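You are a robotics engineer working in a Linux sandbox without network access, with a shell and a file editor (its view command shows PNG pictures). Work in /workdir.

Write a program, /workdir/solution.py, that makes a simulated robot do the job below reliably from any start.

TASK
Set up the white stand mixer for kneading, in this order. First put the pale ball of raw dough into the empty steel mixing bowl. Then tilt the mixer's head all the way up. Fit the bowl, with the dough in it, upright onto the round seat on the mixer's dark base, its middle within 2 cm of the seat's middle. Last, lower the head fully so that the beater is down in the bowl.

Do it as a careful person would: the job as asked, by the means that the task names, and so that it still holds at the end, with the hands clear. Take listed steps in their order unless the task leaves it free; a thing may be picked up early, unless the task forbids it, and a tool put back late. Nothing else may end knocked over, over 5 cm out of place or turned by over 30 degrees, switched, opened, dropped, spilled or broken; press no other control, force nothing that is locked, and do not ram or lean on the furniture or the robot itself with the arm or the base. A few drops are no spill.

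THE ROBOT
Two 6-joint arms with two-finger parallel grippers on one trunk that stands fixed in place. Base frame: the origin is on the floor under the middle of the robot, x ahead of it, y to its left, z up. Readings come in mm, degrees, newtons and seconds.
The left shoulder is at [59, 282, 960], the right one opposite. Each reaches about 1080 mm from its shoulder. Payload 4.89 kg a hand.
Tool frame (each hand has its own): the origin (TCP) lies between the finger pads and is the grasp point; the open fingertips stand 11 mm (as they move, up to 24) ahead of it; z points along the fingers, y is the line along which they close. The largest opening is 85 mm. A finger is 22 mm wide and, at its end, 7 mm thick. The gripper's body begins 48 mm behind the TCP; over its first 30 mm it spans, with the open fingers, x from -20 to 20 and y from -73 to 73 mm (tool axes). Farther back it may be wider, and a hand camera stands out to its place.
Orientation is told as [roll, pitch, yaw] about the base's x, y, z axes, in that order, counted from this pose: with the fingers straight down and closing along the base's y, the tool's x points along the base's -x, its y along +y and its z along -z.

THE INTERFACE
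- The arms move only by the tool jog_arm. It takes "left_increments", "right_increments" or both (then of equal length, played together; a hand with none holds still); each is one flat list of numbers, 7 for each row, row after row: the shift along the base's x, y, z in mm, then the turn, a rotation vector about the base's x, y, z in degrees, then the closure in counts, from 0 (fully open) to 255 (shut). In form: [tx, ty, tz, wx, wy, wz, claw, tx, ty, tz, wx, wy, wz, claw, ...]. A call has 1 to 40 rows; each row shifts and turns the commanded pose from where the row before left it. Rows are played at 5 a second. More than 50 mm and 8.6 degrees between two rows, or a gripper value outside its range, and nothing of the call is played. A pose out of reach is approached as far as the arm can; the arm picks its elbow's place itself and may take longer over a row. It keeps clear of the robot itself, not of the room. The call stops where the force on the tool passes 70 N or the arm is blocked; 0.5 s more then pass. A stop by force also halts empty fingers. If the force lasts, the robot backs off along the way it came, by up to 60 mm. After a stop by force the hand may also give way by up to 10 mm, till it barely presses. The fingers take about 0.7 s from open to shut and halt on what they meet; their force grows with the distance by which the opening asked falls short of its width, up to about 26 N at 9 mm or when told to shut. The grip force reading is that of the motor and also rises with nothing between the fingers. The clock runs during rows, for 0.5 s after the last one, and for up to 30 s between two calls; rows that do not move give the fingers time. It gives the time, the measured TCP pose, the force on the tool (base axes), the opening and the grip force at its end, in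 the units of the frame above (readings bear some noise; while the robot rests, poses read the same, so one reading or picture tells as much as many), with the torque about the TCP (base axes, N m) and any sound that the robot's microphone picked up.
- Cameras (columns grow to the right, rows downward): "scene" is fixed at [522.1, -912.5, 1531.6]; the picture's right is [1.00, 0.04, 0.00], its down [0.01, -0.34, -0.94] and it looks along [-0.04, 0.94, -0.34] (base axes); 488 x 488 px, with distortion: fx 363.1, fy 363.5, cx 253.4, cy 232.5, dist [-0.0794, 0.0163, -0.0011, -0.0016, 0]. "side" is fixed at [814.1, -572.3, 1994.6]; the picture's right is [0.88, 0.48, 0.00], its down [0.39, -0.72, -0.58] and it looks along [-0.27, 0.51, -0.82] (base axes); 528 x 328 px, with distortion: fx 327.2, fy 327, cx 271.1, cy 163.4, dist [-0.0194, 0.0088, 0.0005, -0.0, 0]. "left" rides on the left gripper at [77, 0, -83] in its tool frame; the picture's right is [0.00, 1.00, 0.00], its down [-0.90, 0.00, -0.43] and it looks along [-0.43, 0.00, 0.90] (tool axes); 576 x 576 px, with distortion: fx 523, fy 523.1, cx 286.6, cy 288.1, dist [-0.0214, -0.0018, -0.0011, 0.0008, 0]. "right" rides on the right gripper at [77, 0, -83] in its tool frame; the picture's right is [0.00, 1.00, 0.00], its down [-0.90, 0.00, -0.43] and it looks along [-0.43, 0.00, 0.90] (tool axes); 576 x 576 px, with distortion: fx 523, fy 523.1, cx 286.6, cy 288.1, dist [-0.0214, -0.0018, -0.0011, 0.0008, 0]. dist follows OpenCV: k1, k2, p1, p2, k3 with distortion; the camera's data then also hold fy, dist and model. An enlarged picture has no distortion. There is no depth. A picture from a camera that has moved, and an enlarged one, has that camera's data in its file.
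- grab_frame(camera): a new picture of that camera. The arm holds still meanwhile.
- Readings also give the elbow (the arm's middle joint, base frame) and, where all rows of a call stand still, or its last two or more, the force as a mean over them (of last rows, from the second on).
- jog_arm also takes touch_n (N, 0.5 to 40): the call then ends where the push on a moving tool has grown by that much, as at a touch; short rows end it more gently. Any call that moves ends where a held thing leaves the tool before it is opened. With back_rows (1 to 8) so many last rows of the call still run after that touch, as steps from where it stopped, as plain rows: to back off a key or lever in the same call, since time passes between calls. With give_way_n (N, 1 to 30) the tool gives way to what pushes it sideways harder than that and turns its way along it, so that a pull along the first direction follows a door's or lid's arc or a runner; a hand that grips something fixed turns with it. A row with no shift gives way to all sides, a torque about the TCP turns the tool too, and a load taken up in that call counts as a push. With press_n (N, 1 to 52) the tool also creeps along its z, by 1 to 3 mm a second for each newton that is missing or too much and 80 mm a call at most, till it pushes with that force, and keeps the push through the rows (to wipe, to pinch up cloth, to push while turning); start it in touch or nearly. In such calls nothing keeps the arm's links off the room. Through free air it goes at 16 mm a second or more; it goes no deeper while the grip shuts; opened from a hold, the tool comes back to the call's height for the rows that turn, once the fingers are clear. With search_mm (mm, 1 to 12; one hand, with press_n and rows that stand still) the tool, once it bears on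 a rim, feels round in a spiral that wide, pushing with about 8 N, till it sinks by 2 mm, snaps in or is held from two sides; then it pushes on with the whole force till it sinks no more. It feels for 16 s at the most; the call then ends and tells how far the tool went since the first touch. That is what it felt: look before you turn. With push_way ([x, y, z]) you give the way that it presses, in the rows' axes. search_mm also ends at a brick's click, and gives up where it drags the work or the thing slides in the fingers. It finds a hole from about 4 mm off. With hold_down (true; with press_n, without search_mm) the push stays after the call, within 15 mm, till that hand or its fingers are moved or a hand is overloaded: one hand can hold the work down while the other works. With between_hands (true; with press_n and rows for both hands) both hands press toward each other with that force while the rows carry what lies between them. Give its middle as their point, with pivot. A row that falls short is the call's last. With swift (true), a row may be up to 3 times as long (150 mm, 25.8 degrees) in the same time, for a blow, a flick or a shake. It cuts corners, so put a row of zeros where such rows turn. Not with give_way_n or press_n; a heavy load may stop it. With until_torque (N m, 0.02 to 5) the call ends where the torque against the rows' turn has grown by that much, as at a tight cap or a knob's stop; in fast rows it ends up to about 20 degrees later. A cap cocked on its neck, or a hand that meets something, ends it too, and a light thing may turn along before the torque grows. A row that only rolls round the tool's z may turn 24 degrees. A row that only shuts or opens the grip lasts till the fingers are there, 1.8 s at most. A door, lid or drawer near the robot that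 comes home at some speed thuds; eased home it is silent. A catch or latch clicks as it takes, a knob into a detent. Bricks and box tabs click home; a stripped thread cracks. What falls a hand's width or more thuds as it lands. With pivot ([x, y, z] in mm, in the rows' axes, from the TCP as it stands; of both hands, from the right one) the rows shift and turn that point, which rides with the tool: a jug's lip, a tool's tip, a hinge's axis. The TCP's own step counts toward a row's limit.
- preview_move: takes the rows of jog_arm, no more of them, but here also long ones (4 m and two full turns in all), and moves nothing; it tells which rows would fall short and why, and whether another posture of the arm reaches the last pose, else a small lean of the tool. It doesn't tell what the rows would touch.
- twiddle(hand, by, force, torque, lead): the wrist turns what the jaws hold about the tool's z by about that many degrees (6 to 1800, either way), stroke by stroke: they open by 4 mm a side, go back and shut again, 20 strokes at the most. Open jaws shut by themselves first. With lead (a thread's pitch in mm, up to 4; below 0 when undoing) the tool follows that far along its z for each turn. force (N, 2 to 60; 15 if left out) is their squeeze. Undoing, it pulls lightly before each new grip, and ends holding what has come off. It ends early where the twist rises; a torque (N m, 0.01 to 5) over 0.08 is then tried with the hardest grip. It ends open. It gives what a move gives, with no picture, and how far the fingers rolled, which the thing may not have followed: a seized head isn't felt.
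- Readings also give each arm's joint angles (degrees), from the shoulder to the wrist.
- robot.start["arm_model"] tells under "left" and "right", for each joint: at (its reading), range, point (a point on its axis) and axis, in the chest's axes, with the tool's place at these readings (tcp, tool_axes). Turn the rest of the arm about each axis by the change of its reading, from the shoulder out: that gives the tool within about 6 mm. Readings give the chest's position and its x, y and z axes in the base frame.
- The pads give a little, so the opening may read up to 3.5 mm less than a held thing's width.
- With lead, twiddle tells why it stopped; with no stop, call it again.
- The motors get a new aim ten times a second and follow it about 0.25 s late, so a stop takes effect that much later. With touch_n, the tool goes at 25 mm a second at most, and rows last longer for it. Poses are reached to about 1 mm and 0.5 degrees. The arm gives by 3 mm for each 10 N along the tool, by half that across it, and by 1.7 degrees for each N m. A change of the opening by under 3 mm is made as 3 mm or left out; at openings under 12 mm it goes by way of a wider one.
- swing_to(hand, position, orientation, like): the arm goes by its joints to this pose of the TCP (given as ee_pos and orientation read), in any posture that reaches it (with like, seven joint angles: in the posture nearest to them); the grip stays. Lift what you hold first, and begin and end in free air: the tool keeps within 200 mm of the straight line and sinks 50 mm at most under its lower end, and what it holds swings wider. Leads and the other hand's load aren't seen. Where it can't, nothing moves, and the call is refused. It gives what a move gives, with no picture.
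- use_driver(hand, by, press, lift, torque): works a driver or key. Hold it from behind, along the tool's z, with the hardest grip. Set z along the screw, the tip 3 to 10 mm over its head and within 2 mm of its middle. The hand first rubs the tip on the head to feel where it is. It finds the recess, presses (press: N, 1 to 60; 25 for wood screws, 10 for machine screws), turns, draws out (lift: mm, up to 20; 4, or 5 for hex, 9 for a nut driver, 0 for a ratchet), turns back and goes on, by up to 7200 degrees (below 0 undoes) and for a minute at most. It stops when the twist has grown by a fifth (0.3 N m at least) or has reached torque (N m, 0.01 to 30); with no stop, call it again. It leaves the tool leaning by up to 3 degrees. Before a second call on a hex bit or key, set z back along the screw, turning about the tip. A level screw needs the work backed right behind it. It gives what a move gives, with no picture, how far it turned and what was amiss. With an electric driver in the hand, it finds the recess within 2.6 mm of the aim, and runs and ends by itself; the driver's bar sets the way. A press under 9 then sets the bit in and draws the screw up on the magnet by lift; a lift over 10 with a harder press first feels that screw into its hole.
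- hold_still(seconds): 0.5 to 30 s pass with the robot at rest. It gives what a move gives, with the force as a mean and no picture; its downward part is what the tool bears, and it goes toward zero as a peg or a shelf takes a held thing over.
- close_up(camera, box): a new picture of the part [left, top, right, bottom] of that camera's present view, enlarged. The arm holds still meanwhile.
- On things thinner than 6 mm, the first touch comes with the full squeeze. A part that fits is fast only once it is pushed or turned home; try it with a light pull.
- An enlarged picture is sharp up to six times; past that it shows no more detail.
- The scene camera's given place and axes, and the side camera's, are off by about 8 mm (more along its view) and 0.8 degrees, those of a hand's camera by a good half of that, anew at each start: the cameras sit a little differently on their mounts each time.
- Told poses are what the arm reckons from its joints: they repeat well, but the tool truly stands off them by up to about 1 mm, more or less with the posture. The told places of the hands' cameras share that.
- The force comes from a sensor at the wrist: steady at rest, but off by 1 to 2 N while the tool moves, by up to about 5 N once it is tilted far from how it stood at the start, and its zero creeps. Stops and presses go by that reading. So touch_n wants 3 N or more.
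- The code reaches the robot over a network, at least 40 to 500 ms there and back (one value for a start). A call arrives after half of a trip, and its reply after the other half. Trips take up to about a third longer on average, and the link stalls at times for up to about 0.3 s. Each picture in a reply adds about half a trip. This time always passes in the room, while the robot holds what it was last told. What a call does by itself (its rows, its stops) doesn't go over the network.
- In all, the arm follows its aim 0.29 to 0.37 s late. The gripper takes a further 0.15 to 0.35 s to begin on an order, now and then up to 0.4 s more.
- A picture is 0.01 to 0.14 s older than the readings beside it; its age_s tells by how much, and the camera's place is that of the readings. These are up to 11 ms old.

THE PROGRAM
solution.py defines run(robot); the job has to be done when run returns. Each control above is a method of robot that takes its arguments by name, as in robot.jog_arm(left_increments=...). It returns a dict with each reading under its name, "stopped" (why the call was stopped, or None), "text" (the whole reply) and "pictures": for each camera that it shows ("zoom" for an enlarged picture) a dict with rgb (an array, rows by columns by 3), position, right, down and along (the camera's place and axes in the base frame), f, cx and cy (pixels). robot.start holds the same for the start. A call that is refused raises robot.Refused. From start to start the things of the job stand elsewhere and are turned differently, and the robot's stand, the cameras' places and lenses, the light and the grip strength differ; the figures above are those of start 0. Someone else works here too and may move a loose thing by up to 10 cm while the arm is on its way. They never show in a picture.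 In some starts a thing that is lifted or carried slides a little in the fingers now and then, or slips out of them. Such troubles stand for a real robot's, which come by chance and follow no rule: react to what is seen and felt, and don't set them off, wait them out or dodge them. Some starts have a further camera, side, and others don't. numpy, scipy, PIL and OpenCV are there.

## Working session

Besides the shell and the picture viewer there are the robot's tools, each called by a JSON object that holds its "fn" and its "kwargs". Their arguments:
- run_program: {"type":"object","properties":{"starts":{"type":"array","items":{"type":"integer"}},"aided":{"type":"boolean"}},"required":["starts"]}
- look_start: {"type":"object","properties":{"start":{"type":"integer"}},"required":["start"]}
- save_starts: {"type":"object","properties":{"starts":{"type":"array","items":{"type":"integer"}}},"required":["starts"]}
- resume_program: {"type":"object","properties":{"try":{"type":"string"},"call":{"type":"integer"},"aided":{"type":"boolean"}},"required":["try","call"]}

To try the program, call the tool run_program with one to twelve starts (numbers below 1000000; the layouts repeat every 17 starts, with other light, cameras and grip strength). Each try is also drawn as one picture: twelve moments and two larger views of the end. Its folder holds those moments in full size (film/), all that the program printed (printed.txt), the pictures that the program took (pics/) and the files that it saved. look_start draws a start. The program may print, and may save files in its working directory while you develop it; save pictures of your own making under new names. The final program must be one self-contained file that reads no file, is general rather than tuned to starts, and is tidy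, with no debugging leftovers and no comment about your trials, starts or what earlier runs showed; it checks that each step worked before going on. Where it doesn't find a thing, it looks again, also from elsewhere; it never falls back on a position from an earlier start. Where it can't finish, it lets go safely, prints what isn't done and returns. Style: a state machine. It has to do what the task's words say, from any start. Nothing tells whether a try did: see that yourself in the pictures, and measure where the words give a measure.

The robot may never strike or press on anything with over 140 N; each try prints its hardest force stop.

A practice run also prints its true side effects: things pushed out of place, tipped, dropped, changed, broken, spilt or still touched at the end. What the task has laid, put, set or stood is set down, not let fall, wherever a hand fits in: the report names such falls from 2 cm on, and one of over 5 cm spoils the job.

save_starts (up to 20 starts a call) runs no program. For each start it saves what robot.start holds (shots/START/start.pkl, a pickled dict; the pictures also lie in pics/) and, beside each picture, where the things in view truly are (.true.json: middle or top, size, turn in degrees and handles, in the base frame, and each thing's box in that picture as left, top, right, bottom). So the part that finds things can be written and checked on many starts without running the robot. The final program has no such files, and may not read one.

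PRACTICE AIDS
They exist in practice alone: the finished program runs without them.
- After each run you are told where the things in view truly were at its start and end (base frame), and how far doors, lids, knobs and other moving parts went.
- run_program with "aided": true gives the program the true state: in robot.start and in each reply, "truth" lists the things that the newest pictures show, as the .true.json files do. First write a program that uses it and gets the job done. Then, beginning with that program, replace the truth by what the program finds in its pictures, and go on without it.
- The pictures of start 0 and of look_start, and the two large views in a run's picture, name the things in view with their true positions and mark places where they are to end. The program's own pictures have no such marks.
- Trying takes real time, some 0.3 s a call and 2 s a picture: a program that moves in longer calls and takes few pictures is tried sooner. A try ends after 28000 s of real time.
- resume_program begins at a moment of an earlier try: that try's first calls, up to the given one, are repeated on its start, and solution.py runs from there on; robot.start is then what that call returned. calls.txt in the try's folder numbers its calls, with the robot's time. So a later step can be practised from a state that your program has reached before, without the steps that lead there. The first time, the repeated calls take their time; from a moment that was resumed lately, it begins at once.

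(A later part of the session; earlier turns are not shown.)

```bash
cd /workdir; ls -la . src dev; wc -l src/* dev/*; cat src/a_geom.py
```

```text
.:
total 80
drwxr-xr-x  8 agent agent  4096 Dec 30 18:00 .
drwxr-xr-x 22 root  root   4096 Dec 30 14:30 ..
drwxr-xr-x  2 agent agent  4096 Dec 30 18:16 dev
drwxr-xr-x  2 agent agent  4096 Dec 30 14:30 pics
drwxr-xr-x  8 agent agent  4096 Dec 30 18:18 runs
drwxr-xr-x 19 agent agent  4096 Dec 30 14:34 shots
-rw-r--r--  1 agent agent 47271 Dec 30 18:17 solution.py
drwxr-xr-x  2 agent agent  4096 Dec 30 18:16 src
drwxr-xr-x  3 agent agent  4096 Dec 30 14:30 start0

dev:
total 12644
drwxr-xr-x 2 agent agent    4096 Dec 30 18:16 .
drwxr-xr-x 8 agent agent    4096 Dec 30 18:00 ..
-rw-r--r-- 1 agent agent    1011 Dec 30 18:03 common.py
-rw-r--r-- 1 agent agent     927 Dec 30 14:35 e1.py
-rw-r--r-- 1 agent agent    1897 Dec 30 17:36 e2.py
-rw-r--r-- 1 agent agent    2048 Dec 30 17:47 e3.py
-rw-r--r-- 1 agent agent    1464 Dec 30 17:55 e4.py
-rw-r--r-- 1 agent agent    1965 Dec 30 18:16 fake.py
-rw-r--r-- 1 agent agent    1450 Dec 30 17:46 geo.py
-rw-r--r-- 1 agent agent     703 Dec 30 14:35 lay.py
-rw-r--r-- 1 agent agent    4458 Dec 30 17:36 lib.py
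-rw-r--r-- 1 agent agent     345 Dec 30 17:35 m.py
-rw-r--r-- 1 agent agent 3405668 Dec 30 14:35 m_left.png
-rw-r--r-- 1 agent agent 3419490 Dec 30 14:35 m_right.png
-rw-r--r-- 1 agent agent 3806416 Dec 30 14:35 m_scene.png
-rw-r--r-- 1 agent agent     903 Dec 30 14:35 mont.py
-rw-r--r-- 1 agent agent    1030 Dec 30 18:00 t1.py
-rw-r--r-- 1 agent agent    1018 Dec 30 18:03 t2.py
-rw-r--r-- 1 agent agent     270 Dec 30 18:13 t3.py
-rw-r--r-- 1 agent agent     583 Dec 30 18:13 t4.py
-rw-r--r-- 1 agent agent    1853 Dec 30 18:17 truth_eyes.py
-rw-r--r-- 1 agent agent 2229366 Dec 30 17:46 v.png

src:
total 60
drwxr-xr-x 2 agent agent  4096 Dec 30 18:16 .
drwxr-xr-x 8 agent agent  4096 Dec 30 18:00 ..
-rw-r--r-- 1 agent agent  3985 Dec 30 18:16 a_geom.py
-rw-r--r-- 1 agent agent  7383 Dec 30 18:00 b_plan.py
-rw-r--r-- 1 agent agent 13729 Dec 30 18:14 c_ways.py
-rw-r--r-- 1 agent agent  4773 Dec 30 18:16 f_body.py
-rw-r--r-- 1 agent agent 15548 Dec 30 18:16 g_job.py
     139 src/a_geom.py
     152 src/b_plan.py
     301 src/c_ways.py
     111 src/f_body.py
     328 src/g_job.py
      21 dev/common.py
      22 dev/e1.py
      32 dev/e2.py
      43 dev/e3.py
      26 dev/e4.py
      37 dev/fake.py
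      25 dev/geo.py
      12 dev/lay.py
      83 dev/lib.py
      10 dev/m.py
   16065 dev/m_left.png
   15944 dev/m_right.png
   16010 dev/m_scene.png
      19 dev/mont.py
      18 dev/t1.py
      13 dev/t2.py
       4 dev/t3.py
      10 dev/t4.py
      28 dev/truth_eyes.py
   11119 dev/v.png
   60572 total
"""Set up a stand mixer: dough into the bowl, head up, bowl onto the seat, head down.

Lengths are in mm, angles in degrees, forces in N, all in the robot's base frame.
"""
import itertools
import math
from dataclasses import dataclass, replace

import cv2
import numpy as np
from scipy import ndimage
from scipy.spatial import ConvexHull
from scipy.spatial.transform import Rotation, Slerp

HANDS = ("left", "right")
X, Y, Z = np.eye(3)
TOOL_DOWN = np.diag([-1.0, 1.0, -1.0])

# The counter.
TOP = 910.0
COUNTER_DEPTH = 625.0

# The mixer, in its own axes: forward, sideways, and up from the counter.
SEAT = np.array([70.0, 0.0, 33.0])
SEAT_RADIUS = 55.0
HINGE = np.array([-135.0, 0.0, 232.0])
GRIP_BAR = np.array([166.0, 0.0, 288.0])
HEAD_UP = 50.0

# The bowl: its wall as (radius, height), and its ear, the loop handle, likewise.
RIM_RADIUS, RIM_HEIGHT = 99.0, 150.0
BOWL_WALL = np.array([[0, 4], [42, 4], [45, 14], [72, 35], [88, 65], [97, 105], [99, 150.0]])
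BOWL_EAR = np.array([[99, 132], [122, 132], [132, 122], [132, 78], [122, 68], [92, 68.0]])


class Trouble(Exception):
    """A step did not work out; the text says what was seen or felt."""


# ---------------------------------------------------------------- geometry

def unit(v):
    v = np.asarray(v, float)
    return v / np.linalg.norm(v, axis=-1, keepdims=True)


def heading(angle):
    return np.array([math.cos(math.radians(angle)), math.sin(math.radians(angle)), 0.0])


def bearing(v):
    return math.degrees(math.atan2(v[1], v[0]))


def wrap(angle):
    return (angle + 180.0) % 360.0 - 180.0


def turn(axis, angle):
    return Rotation.from_rotvec(unit(axis) * angle, degrees=True).as_matrix()


def turn_between(a, b):
    return Rotation.from_matrix(b @ a.T).as_rotvec(degrees=True)


def tool_axes(along, closing):
    z = unit(along)
    y = unit(closing - z * (closing @ z))
    return np.column_stack([np.cross(y, z), y, z])


def leaning(yaw, lean, towards):
    """Tool turned by yaw, its fingers leaning from straight down towards a bearing."""
    return turn(np.cross(heading(towards), Z), lean) @ turn(Z, yaw) @ TOOL_DOWN


def densify(poses, step=20.0, twist=5.0):
    """Poses (place, axes) along the straight legs between the given ones."""
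    out = [poses[0]]
    for (p, a), (q, b) in zip(poses, poses[1:]):
        w = turn_between(a, b)
        n = max(1, math.ceil(np.linalg.norm(q - p) / step), math.ceil(np.linalg.norm(w) / twist))
        share = np.arange(1, n + 1)[:, None] / n
        out += zip(p + (q - p) * share, Rotation.from_rotvec(w * share, degrees=True).as_matrix() @ a)
    return out


@dataclass(frozen=True)
class Mixer:
    x: float
    y: float
    facing: float
    tilt: float = 0.0

    @property
    def forward(self):
        return heading(self.facing)

    @property
    def sideways(self):
        return heading(self.facing + 90)

    def frame(self, head=False):
        """Origin and axes of the body, or of the tilting head."""
        origin = np.array([self.x, self.y, TOP])
        axes = np.column_stack([self.forward, self.sideways, Z])
        if head:
            tilted = axes @ turn(-Y, self.tilt)
            return origin + axes @ HINGE - tilted @ HINGE, tilted
        return origin, axes

    def place(self, points, head=False):
        origin, axes = self.frame(head)
        return origin + points @ axes.T

    def local(self, points, head=False):
        origin, axes = self.frame(head)
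        return (points - origin) @ axes


@dataclass(frozen=True)
class Bowl:
    x: float
    y: float
    z: float = TOP
    ear: float = 0.0

    @property
    def foot(self):
        return np.array([self.x, self.y, self.z])

    def ring(self, radius, height, angles):
        a = np.radians(angles)
        return self.foot + np.column_stack([radius * np.cos(a), radius * np.sin(a), np.full(len(a), height)])

    def ear_points(self, profile=BOWL_EAR):
        return self.foot + profile[:, :1] * heading(self.ear) + profile[:, 1:] * Z
```

```bash
cd /workdir; cat src/b_plan.py src/f_body.py
```

```text
# ---------------------------------------------------------------- arms and clearance

class Arm:
    """Kinematics of one arm, elbow up, for many poses at once, and its outline as balls."""

    def __init__(self, start, hand):
        model = start["arm_model"][hand]
        point, axis = np.array(model["point"]), np.array(model["axis"])
        across = unit(axis[1])
        self.mirror = np.array([1.0, 1.0 if hand == "left" else -1.0, 1.0])
        self.base = (np.array(start["chest position"]) + point[0]) * self.mirror
        self.offsets = (point[[1, 3, 5]] - point[0]) @ across * self.mirror[1]
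        self.upper = np.linalg.norm(np.cross(point[3] - point[1], across))
        self.fore = np.linalg.norm(np.cross(point[4] - point[3], across))
        self.wrist = abs((point[6] - point[5]) @ axis[5])
        self.tool = abs((np.array(model["tcp"]) - point[5]) @ axis[6])
        self.limits = np.delete(np.array(model["range"]), 2, axis=0)
        self.limits[2, 0] = 14.0
        self.limits[4] = 12.0, 168.0

    def joints(self, places, axes):
        """Joint angles for tool poses; NaN where a pose is out of reach."""
        x, z = axes[:, :, 0] * self.mirror, axes[:, :, 2] * self.mirror
        centre = places * self.mirror - self.tool * z - self.base
        with np.errstate(invalid="ignore", divide="ignore"):
            pan = (np.arctan2(centre[:, 1], centre[:, 0])
                   - np.arcsin(self.offsets[2] / np.hypot(centre[:, 0], centre[:, 1])))
            out = np.column_stack([np.cos(pan), np.sin(pan), 0 * pan])
            across = np.cross(Z, out)
            link = unit(np.cross(z, across))
            end = centre - self.wrist * link
            far, high = (end * out).sum(1), end[:, 2]
            elbow = np.arccos((far ** 2 + high ** 2 - self.upper ** 2 - self.fore ** 2)
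                              / (2 * self.upper * self.fore))
            lift = np.arctan2(far, high) - np.arctan2(self.fore * np.sin(elbow),
                                                      self.upper + self.fore * np.cos(elbow))
            pitch = lift + elbow + np.arctan2(link[:, 2], (link * out).sum(1))
            swing = np.pi / 2 + np.arcsin((z * across).sum(1))
        roll = np.arctan2((np.cross(link, x) * z).sum(1), -(link * x).sum(1))
        return np.degrees(np.column_stack([-pan, lift, elbow, pitch, swing, roll]))

    def slack(self, q):
        """How far each posture stays inside the joints' ranges."""
        gap = np.minimum(q - self.limits[:, 0], self.limits[:, 1] - q).min(1)
        return np.nan_to_num(gap, nan=-90.0)

    def chain(self, q):
        """Corner points of the arm from the shoulder out, and the tool's place and axes."""
        pan, lift, elbow, pitch, swing, roll = np.radians(np.nan_to_num(q)).T[:, :, None]
        out = np.cos(pan) * X - np.sin(pan) * Y
        across = np.cross(Z, out)

        def raised(angle):
            return np.sin(angle) * out + np.cos(angle) * Z

        bend = self.base + self.upper * raised(lift)
        end = bend + self.fore * raised(lift + elbow)
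        link = raised(lift + elbow - pitch + np.pi / 2)
        z = np.sin(swing) * np.cross(across, link) - np.cos(swing) * across
        x = -np.cos(roll) * link + np.sin(roll) * np.cross(z, link)
        first, second, third = (d * across for d in self.offsets)
        centre = end + third + self.wrist * link
        corners = [self.base + first, bend + first, bend + second, end + second,
                   end + second + 20 * across, end + third, end + third - 20 * link,
                   centre, centre - 20 * z, centre + 135 * z]
        x, z = x * self.mirror, z * self.mirror
        return (np.stack(corners, 1) * self.mirror, (centre * self.mirror) + self.tool * z,
                np.stack([x, np.cross(z, x), z], 2))

    def balls(self, q, tool):
        """Centres and radii of balls that cover the arm and a tool outline (x, y, z, radius)."""
        corners, places, axes = self.chain(q)
        centres, radii = [], []
        for a, b, count, radius in ((0, 1, 8, 62), (1, 2, 3, 66), (2, 3, 10, 48), (4, 5, 5, 48),
                                    (6, 7, 4, 48), (8, 9, 6, 45)):
            share = np.linspace(0, 1, count)[:, None]
            centres.append(corners[:, a, None] * (1 - share) + corners[:, b, None] * share)
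            radii += [radius] * count
        centres.append(places[:, None] + np.einsum("nij,kj->nki", axes, tool[:, :3]))
        return np.concatenate(centres, 1), np.concatenate([radii, tool[:, 3]])


def gripper(gap, fingers=True):
    """Outline of the gripper with its camera, as balls (x, y, z, radius) in tool axes."""
    balls = [(0, 0, -85, 39), (84, 0, -98, 25), (55, 0, -112, 20), (-48, 0, -100, 22)]
    for side in (-1, 1):
        balls += [(0, side * (36 + gap / 6), -62, 23), (0, side * (16 + gap * 0.42), -34, 16)]
        if fingers:
            balls += [(0, side * (gap / 2 + 2), z, 10) for z in (-12, 8)]
    return np.array(balls, float)


def box_distance(points, low, high):
    low, high = np.array(low, float), np.array(high, float)
    d = np.abs(points - (low + high) / 2) - (high - low) / 2
    return np.linalg.norm(np.maximum(d, 0), axis=-1) + np.minimum(d.max(-1), 0)


def line_distance(points, line):
    best = np.inf
    for a, b in zip(line, line[1:]):
        share = np.clip((points - a) @ (b - a) / ((b - a) @ (b - a)), 0, 1)
        best = np.minimum(best, np.linalg.norm(points - a - share[..., None] * (b - a), axis=-1))
    return best


BODY_BOXES = (((-175, -127, 0), (175, 127, 33)), ((-160, -60, 0), (-40, 60, 230)))
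HEAD_BOXES = (((-172, -66, 224), (140, 66, 346)), ((-115, 60, 258), (-55, 90, 318)),
              ((32, -38, 205), (108, 38, 230)), ((63, -52, 72), (77, 52, 210)),
              ((135, -48, 281), (173, 48, 295)))


@dataclass(frozen=True)
class Room:
    """What an arm has to keep clear of."""
    edge: float
    mixer: Mixer = None
    bowl: Bowl = None
    boxes: tuple = ()
    balls: tuple = None

    def distance(self, points):
        d = box_distance(points, (self.edge - 40, -3000, 0), (3000, 3000, TOP))
        d = np.minimum(d, self.edge + COUNTER_DEPTH - 10 - points[..., 0])
        for box in self.boxes:
            d = np.minimum(d, box_distance(points, *box))
        if self.mixer:
            for head, boxes in ((False, BODY_BOXES), (True, HEAD_BOXES)):
                local = self.mixer.local(points, head)
                for box in boxes:
                    d = np.minimum(d, box_distance(local, *box))
        if self.bowl:
            local = points - self.bowl.foot
            section = np.stack([np.hypot(local[..., 0], local[..., 1]), local[..., 2]], -1)
            d = np.minimum(d, line_distance(section, BOWL_WALL) - 2)
            d = np.minimum(d, line_distance(points, self.bowl.ear_points()) - 5)
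        if self.balls:
            for centre, radius in zip(*self.balls):
                d = np.minimum(d, np.linalg.norm(points - centre, axis=-1) - radius)
        return d

    def clearance(self, arm, q, tool):
        """Least distance of the arm from the room in each posture; far below 0 if out of reach."""
        slack = arm.slack(q)
        gap = slack - 100.0
        ok = slack >= 0
        if ok.any():
            centres, radii = arm.balls(q[ok], tool)
            gap[ok] = (self.distance(centres) - radii).min(1)
        return gap


# ---------------------------------------------------------------- moving

FAST, STEADY, GENTLE, SLOW = (38.0, 7.0), (22.0, 4.5), (12.0, 2.5), (5.0, 1.5)


def counts(gap):
    """The closure that gives an opening."""
    return float(np.clip(255 - 3 * gap, 0, 255))


def paced(poses, pace):
    """One pose for each row along a way, easing at its ends and corners."""
    places = np.array([p for p, _ in poses])
    turns = Rotation.from_matrix([a for _, a in poses])
    steps = np.diff(places, axis=0)
    legs = 1e-3 + np.maximum(np.linalg.norm(steps, axis=1) / pace[0],
                             np.degrees((turns[1:] * turns[:-1].inv()).magnitude()) / pace[1])
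    marks = np.concatenate([[0], np.cumsum(legs)])
    bends = np.linalg.norm(np.diff(steps / legs[:, None], axis=0), axis=1) > 12
    easy = marks[np.concatenate([[True], bends, [True]])]
    at = [0.0]
    while at[-1] < marks[-1]:
        at.append(min(marks[-1], at[-1] + min(1.0, 7 / pace[0] + 0.5 * np.abs(easy - at[-1]).min())))
    return list(zip(np.column_stack([np.interp(at, marks, column) for column in places.T]),
                    Slerp(marks, turns)(at).as_matrix()))


class Body:
    """The robot's hands: their readings, what they were last told, and moves along poses."""

    def __init__(self, robot):
        self.robot = robot
        self.readings = dict(robot.start)
        self.arms = {hand: Arm(robot.start, hand) for hand in HANDS}
        self.aim = {hand: self.pose(hand) for hand in HANDS}
        self.closure = {hand: counts(self.gap(hand)) for hand in HANDS}

    def pose(self, hand):
        turned = Rotation.from_euler("xyz", self.readings[hand + "_orientation"], degrees=True)
        return np.array(self.readings[hand + "_ee_pos"], float), turned.as_matrix() @ TOOL_DOWN

    def gap(self, hand):
        return self.readings[hand + "_finger_gap"]

    def force(self, hand):
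        return np.array(self.readings[hand + "_ft_force"], float)

    def balls(self, hand):
        q = np.delete(self.readings[hand + "_joint angles"], 2)[None]
        centres, radii = self.arms[hand].balls(q, gripper(self.gap(hand)))
        return centres[0], radii

    def picture(self, camera):
        return self.robot.grab_frame(camera=camera)["pictures"][camera]

    def play(self, hand, poses, **options):
        """Play one row to each pose. Returns why the robot stopped early, or None."""
        for first in range(0, len(poses), 40):
            rows = []
            for place, axes in poses[first:first + 40]:
                rows += [*(place - self.aim[hand][0]), *turn_between(self.aim[hand][1], axes), self.closure[hand]]
                self.aim[hand] = place, axes
            reply = self.robot.jog_arm(**{hand + "_increments": [float(v) for v in rows]}, **options)
            self.readings.update(reply)
            stop = reply["stopped"]
            place, axes = self.pose(hand)
            if not stop and (np.linalg.norm(place - self.aim[hand][0]) > 4 + 0.5 * np.linalg.norm(self.force(hand))
                             or np.linalg.norm(turn_between(axes, self.aim[hand][1])) > 7):
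                stop = "the hand fell short of its aim"
            if stop:
                self.aim[hand] = place, axes
                return stop
        return None

    def move(self, hand, poses, pace=STEADY):
        stop = self.play(hand, paced([self.aim[hand], *poses], pace)[1:])
        if stop:
            raise Trouble(f"the {hand} hand stopped on its way: {stop}")

    def feel(self, hand, poses, force):
        """Move slowly until the push has grown by a force. Returns whether that ended the move."""
        return bool(self.play(hand, paced([self.aim[hand], *poses], SLOW)[1:], touch_n=force))

    def set_gap(self, hand, gap):
        if abs(self.closure[hand] - counts(gap)) > 1:
            self.closure[hand] = counts(gap)
            self.play(hand, [self.aim[hand]])

    def resting_force(self, hand):
        self.play(hand, [self.aim[hand]] * 4)
        return self.force(hand)

    def room_for(self, hand, room):
        """The room with the other arm in it."""
        centres, radii = self.balls(other(hand))
        return replace(room, balls=(centres[10::2], radii[10::2] + 15))

    def travel(self, hand, room, goal, load=None):
        """Go through free air to a pose. Returns False, without moving, if there is no way."""
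        tool = gripper(self.gap(hand))
        way = free_way(self.arms[hand], self.room_for(hand, room), self.aim[hand], goal,
                       tool if load is None else np.vstack([tool, load]))
        if way is not None:
            self.move(hand, way[1:], FAST if load is None else STEADY)
        return way is not None


def other(hand):
    return HANDS[1 - HANDS.index(hand)]
```

```bash
cd /workdir; cat src/c_ways.py
```

```text
# ---------------------------------------------------------------- choosing grips and ways

GAP_BAR, GAP_RIM, GAP_DOUGH = 50.0, 42.0, 50.0
DOUGH_HELD = np.array([(-42, 0, 24, 33), (0, 0, 22, 38), (42, 0, 24, 33)], float)
RIM_DEPTH = 24.0
WALL_SLOPE = 3.0


def postures(arm, poses):
    return arm.joints(np.array([p for p, _ in poses]), np.array([a for _, a in poses]))


def way_clearance(arm, room, poses, tool):
    """Least clearance along straight legs; a jump of a joint counts as out of reach."""
    q = postures(arm, densify(poses))
    gap = room.clearance(arm, q, tool).min()
    return gap if len(q) < 2 or np.nanmax(np.abs(np.diff(q, axis=0)), initial=0) < 25 else -100.0


def backed(pose, distance):
    return pose[0] - distance * pose[1][:, 2], pose[1]


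def raised(pose, height):
    return pose[0] + height * Z, pose[1]


def free_way(arm, room, start, goal, tool, margin=30.0):
    """Poses that lead through free air from start to goal, or None."""
    ends = postures(arm, [start, goal])
    if np.isnan(ends[0]).any():
        ends[0] = postures(arm, [(start[0] - 10 * Z, start[1])])[0]
    if np.isnan(ends).any() or arm.slack(ends)[1] < 0:
        return None
    ends[0] = np.clip(ends[0], arm.limits[:, 0] + 0.01, arm.limits[:, 1] - 0.01)
    at_ends = room.clearance(arm, ends, tool)

    def clear(q):
        need = np.full(len(q), margin)
        for end, gap in zip(ends, at_ends):
            need = np.minimum(need, gap - 2 + np.abs(q - end).max(1))
        return (room.clearance(arm, q, tool) >= need).all()

    def line(a, b):
        return np.linspace(a, b, 2 + int((np.abs(b - a) / [1.5, 1.5, 1.5, 3, 3, 6]).max()))

    straight = postures(arm, densify([start, goal]))
    if np.abs(np.diff(straight, axis=0)).max() < 15 and clear(straight):
        return [start, goal]
    corners = search_joints(arm, ends, lambda a, b: clear(line(a, b)))
    if corners is None:
        return None
    _, places, axes = arm.chain(np.vstack([line(a, b)[1:] for a, b in zip(corners, corners[1:])]))
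    return [start, *zip(places[:-1], axes[:-1]), goal]


def search_joints(arm, ends, linked):
    """Postures between two ends, joined by clear lines: two trees grown until they meet."""
    rng = np.random.default_rng(0)
    low = np.maximum(ends.min(0) - [30, 45, 30, 40, 30, 20], arm.limits[:, 0])
    high = np.minimum(ends.max(0) + [30, 10, 30, 40, 30, 20], arm.limits[:, 1])
    trees = [[[ends[0]]], [[ends[1]]]]
    path = list(ends) if linked(*ends) else None

    def nearest(tree, q):
        return min(tree, key=lambda branch: np.abs((branch[-1] - q) * [2, 2, 2, 1, 1, 0.3]).sum())

    for count in range(800):
        if path is not None:
            break
        grown, other = trees[count % 2], trees[1 - count % 2]
        aim = rng.uniform(low, high)
        branch = nearest(grown, aim)
        q = branch[-1] + (aim - branch[-1]) * min(1.0, 30 / np.abs(aim - branch[-1]).max())
        if linked(branch[-1], q):
            grown.append(branch + [q])
            meeting = nearest(other, q)
            if linked(q, meeting[-1]):
                path = (grown[-1] + meeting[::-1])[::-1 if count % 2 else 1]
    if path is None:
        return None
    short, at = [path[0]], 0
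    while at < len(path) - 1:
        at = next(k for k in range(len(path) - 1, at, -1) if k == at + 1 or linked(path[at], path[k]))
        short.append(path[at])
    return short


def camera_pose(place, target, spin):
    """Tool pose that puts the hand's camera at a place, aimed at a target and spun about its view."""
    along = unit(target - place)
    right = turn(along, spin) @ unit(Y - along * along[1])
    mount = np.column_stack([Y, [-0.9025, 0, -0.4308], [-0.4308, 0, 0.9025]])
    axes = np.column_stack([right, np.cross(along, right), along]) @ mount.T
    return place - axes @ [77, 0, -83], axes


def dough_entry(bowl, axes):
    """Places of the tool above the bowl, at its rim, and where the dough meets its bottom."""
    aside = axes[..., 2] * [1, 1, 0]
    return [bowl.foot + height * Z + shift * aside for height, shift in ((230, 0), (150, 0), (72, 32))]


def plan_dough_entry(arm, room, bowl):
    """Tool axes for reaching into the bowl, best first, with their clearances."""
    options = [(yaw, lean, towards) for yaw in range(-180, 180, 15) for lean in (6, 12, 18, 24, 30, 36)
               for towards in range(-90, 91, 15)]
    axes = np.array([leaning(*option) for option in options])
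    gaps = np.full(len(axes), 14.0)
    places = dough_entry(bowl, axes)
    room = replace(room, bowl=bowl)
    for place in (*places, (places[1] + places[2]) / 2):
        q = arm.joints(place, axes)
        gaps = np.minimum(gaps, room.clearance(arm, q, gripper(GAP_DOUGH)))
        gaps[arm.slack(q) < 5] = -100
    order = np.argsort(0.1 * np.array(options)[:, 1] - gaps)
    return axes[order], gaps[order]


def plan_dough_grips(arm, room, dough):
    """Poses for pinching the dough from above, upright ones first."""
    options = [(yaw, 0, 0) for yaw in range(-180, 180, 15)]
    options += [(yaw, lean, towards) for lean in (15, 30, 45) for yaw in range(-180, 180, 30)
                for towards in range(-90, 91, 30)]
    axes = np.array([leaning(*option) for option in options])
    good = np.ones(len(axes), bool)
    for back in (5, 60, 130):
        q = arm.joints(dough + 3 * Z - back * axes[:, :, 2], axes)
        good &= (room.clearance(arm, q, gripper(85, fingers=back > 50)) > 14) & (arm.slack(q) > 8)
    return [(dough + 3 * Z, a) for a in axes[good]]


def plan_dough_carry(arm, room, start, end):
    """A way for the held dough, as low and as well above the counter as the mixer allows."""
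    tool = np.vstack([gripper(25), DOUGH_HELD])
    side = math.copysign(1, end[0][1] - start[0][1])
    halfway = Rotation.from_rotvec(turn_between(start[1], end[1]) / 2, degrees=True).as_matrix() @ start[1]
    middle = start[0] + (end[0] - start[0]) * 0.45
    middle[2] = start[0][2]
    ways = [(0.0, [start, (middle, halfway), (end[0] - side * 150 * Y, end[1]), end]), (40.0, [start, end])]
    for inset, height, lean, yaw in itertools.product((90, 60, 35, 15, -30, -90), (110, 220, 430),
                                                      (15, 35, 55), (-90, 90, -135, 135)):
        axes = leaning(yaw, lean, 0)
        before, after = (np.array([room.edge + inset, room.mixer.y + side * d, TOP + height]) for d in (-170, 70))
        over = np.array([after[0], after[1] + side * 50, max(after[2], end[0][2])])
        cost = (100 + 0.3 * height + lean + 4 * max(0, 60 - inset)
                + 0.5 * np.linalg.norm(turn_between(start[1], axes))
                + 0.5 * np.linalg.norm(turn_between(axes, end[1])))
        ways.append((cost, [start, (before, axes), (after, axes), (over, axes), end]))
    for _, way in sorted(ways, key=lambda option: option[0]):
        if room.clearance(arm, postures(arm, way), tool).min() > 10 and way_clearance(arm, room, way, tool) > 10:
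            return way
    return None


@dataclass(frozen=True)
class BarGrip:
    """A hold on the head's grip bar: on its middle, or, skewed far, from the side on its corner.

    The round bar may roll in the fingers, so the tool's pitch against the head can differ down and up.
    """
    hand: str
    flip: int
    skew: float
    pitch_down: float
    pitch_up: float

    @property
    def on_corner(self):
        return abs(self.skew) > 60

    def pose(self, mixer):
        pitch = turn(-Y, self.pitch_down + (self.pitch_up - self.pitch_down) * mixer.tilt / HEAD_UP)
        skew = turn(Z, self.skew)
        axes = (mixer.frame(head=True)[1] @ (skew @ pitch if self.on_corner else pitch @ skew)
                @ tool_axes(-X, self.flip * Z))
        spot = GRIP_BAR + self.on_corner * math.copysign(32, self.skew) * Y
        return mixer.place(spot, head=True) - 6 * axes[:, 2], axes


def plan_bar_grips(arms, room):
    """Holds with which an arm can follow the head's whole arc, best first."""
    options = [*itertools.product((1, -1), (0, 20, -20, 35, -35, 45, -45, 55, -55), (35, 25, 10),
                                  (0, -15, -25, -35, -45)),
               *itertools.product((1, -1), (65, -65, 78, -78, 90, -90, 100, -100), (0, 10, 18), (10, 0, -10, -18))]
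    ranked = []
    for hand, arm in arms.items():
        grips = [BarGrip(hand, *option) for option in options]
        gaps, slacks = np.full(len(grips), 30.0), np.full(len(grips), 20.0)
        for tilt, back in ((0, 0), (0, 90), (12, 0), (25, 0), (38, 0), (HEAD_UP + 2, 0), (HEAD_UP, 90)):
            mixer = replace(room.mixer, tilt=tilt)
            q = postures(arm, [backed(grip.pose(mixer), back) for grip in grips])
            outline = gripper(GAP_BAR, fingers=False)
            gaps = np.minimum(gaps, replace(room, mixer=mixer).clearance(arm, q, outline))
            slacks = np.minimum(slacks, arm.slack(q))
        for gap, slack, grip in zip(gaps, slacks, grips):
            if grip.on_corner:
                awkward = 14 + 0.3 * (abs(grip.pitch_down) + abs(grip.pitch_up))
            else:
                awkward = 0.3 * abs(grip.skew) + 0.1 * abs(grip.pitch_down - 15) + 0.15 * abs(grip.pitch_up + 15)
            if gap > 3 and slack > 2:
                ranked.append((min(gap, 16) + slack - awkward, grip))
    return [grip for _, grip in sorted(ranked, key=lambda option: -option[0])]


@dataclass(frozen=True)
class RimGrip:
    """A pinch on the bowl's rim, so far round from its ear, the tool leaning along the rim."""
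    hand: str
    flip: int
    around: float
    lean: float

    def pose(self, bowl):
        out = heading(bowl.ear + self.around)
        axes = turn(np.cross(Z, out), WALL_SLOPE) @ turn(out, self.lean) @ tool_axes(-Z, self.flip * out)
        return bowl.foot + (RIM_RADIUS - 1) * out + (RIM_HEIGHT - RIM_DEPTH) * Z, axes


def bowl_stations(corners):
    """Places of the bowl along straight legs, its ear turning evenly on each."""
    out = [corners[0]]
    for a, b in zip(corners, corners[1:]):
        a, b = (np.array([c.x, c.y, c.z, c.ear]) for c in (a, b))
        count = max(1, math.ceil(np.linalg.norm((b - a)[:3]) / 20), math.ceil(abs(b[3] - a[3]) / 5))
        out += [Bowl(*row) for row in np.linspace(a, b, count + 1)[1:]]
    return out


def bowl_clearance(room, bowl):
    angles = np.arange(0, 360, 10)
    outline = np.vstack([bowl.ring(RIM_RADIUS, RIM_HEIGHT, angles), bowl.ring(88, 65, angles), bowl.ear_points()])
    return replace(room, bowl=None).distance(outline).min()


def bowl_ways(room, bowl, goal):
    """Clear ways for the bowl, lifted, to just above its goal."""
    height = max(bowl.z, goal.z) + 22
    first, last = replace(bowl, z=height), replace(goal, z=height)
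    if np.hypot(bowl.x - goal.x, bowl.y - goal.y) < 60:
        options = [[first, last]]
    else:
        toward = bearing(bowl.foot - goal.foot)
        options = []
        for swerve, reach in itertools.product((0, 25, -25, 50, -50, 75, -75), (110, 190)):
            x, y, _ = goal.foot + reach * heading(toward + swerve)
            options.append([first, replace(last, x=x, y=y), last])
    for corners in options:
        stations = bowl_stations(corners)
        least = min(bowl_clearance(room, end) for end in (first, last)) - 2
        far = np.array([min(np.linalg.norm(s.foot - end.foot) for end in (first, last)) for s in stations])
        if all(bowl_clearance(room, s) > min(20, least + 0.1 * d) and s.x > room.edge + 40
               for s, d in zip(stations, far)):
            yield stations


def plan_bowl_move(arms, room, bowl, spot, suits=lambda goal: True):
    """A rim grip and the bowl's stations for setting it down at a spot, or None."""
    ranked = []
    for hand, arm in arms.items():
        grips = [RimGrip(hand, *option) for option in itertools.product(
            (1, -1), range(45, 316, 15), (0, 15, -15, 30, -30, 45, -45))]

        def rate(grips, at):
            gaps, slacks = np.full(len(grips), 25.0), np.full(len(grips), 15.0)
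            for back, lift in ((0, 0), (0, 25), (65, 0)):
                q = postures(arm, [raised(backed(grip.pose(at), back), lift) for grip in grips])
                gaps = np.minimum(gaps, replace(room, bowl=None).clearance(arm, q, gripper(GAP_RIM)))
                slacks = np.minimum(slacks, arm.slack(q))
            return np.where((gaps > 8) & (slacks > 4), gaps + slacks, -1.0)

        grips = [grip for grip in grips if tool_spares_bowl(grip, bowl)]
        picks = rate(grips, bowl)
        grips, picks = [g for g, pick in zip(grips, picks) if pick > 0], picks[picks > 0]
        for twist in range(-150, 151, 15):
            goal = Bowl(*spot, bowl.ear + twist)
            if grips and suits(goal):
                ranked += [(min(pick, put) - 0.35 * abs(grip.lean) - 0.06 * abs(twist), grip, goal)
                           for grip, pick, put in zip(grips, picks, rate(grips, goal)) if put > 0]
    ways = {}
    for _, grip, goal in sorted(ranked, key=lambda option: -option[0])[:80]:
        if goal not in ways:
            ways[goal] = list(itertools.islice(bowl_ways(room, bowl, goal), 4))
        for stations in ways[goal]:
            poses = [grip.pose(station) for station in stations]
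            if way_clearance(arms[grip.hand], replace(room, bowl=None), poses, gripper(8)) > 8:
                return grip, stations
    return None


def tool_spares_bowl(grip, bowl):
    """Whether the gripper's body and camera stay above the rim in this grip."""
    place, axes = grip.pose(bowl)
    body = gripper(GAP_RIM)[:4]
    return ((place + body[:, :3] @ axes.T)[:, 2] - body[:, 3]).min() > bowl.z + RIM_HEIGHT - 5


def ear_clears_column(mixer, bowl):
    return abs(wrap(bowl.ear - mixer.facing)) < 125
```

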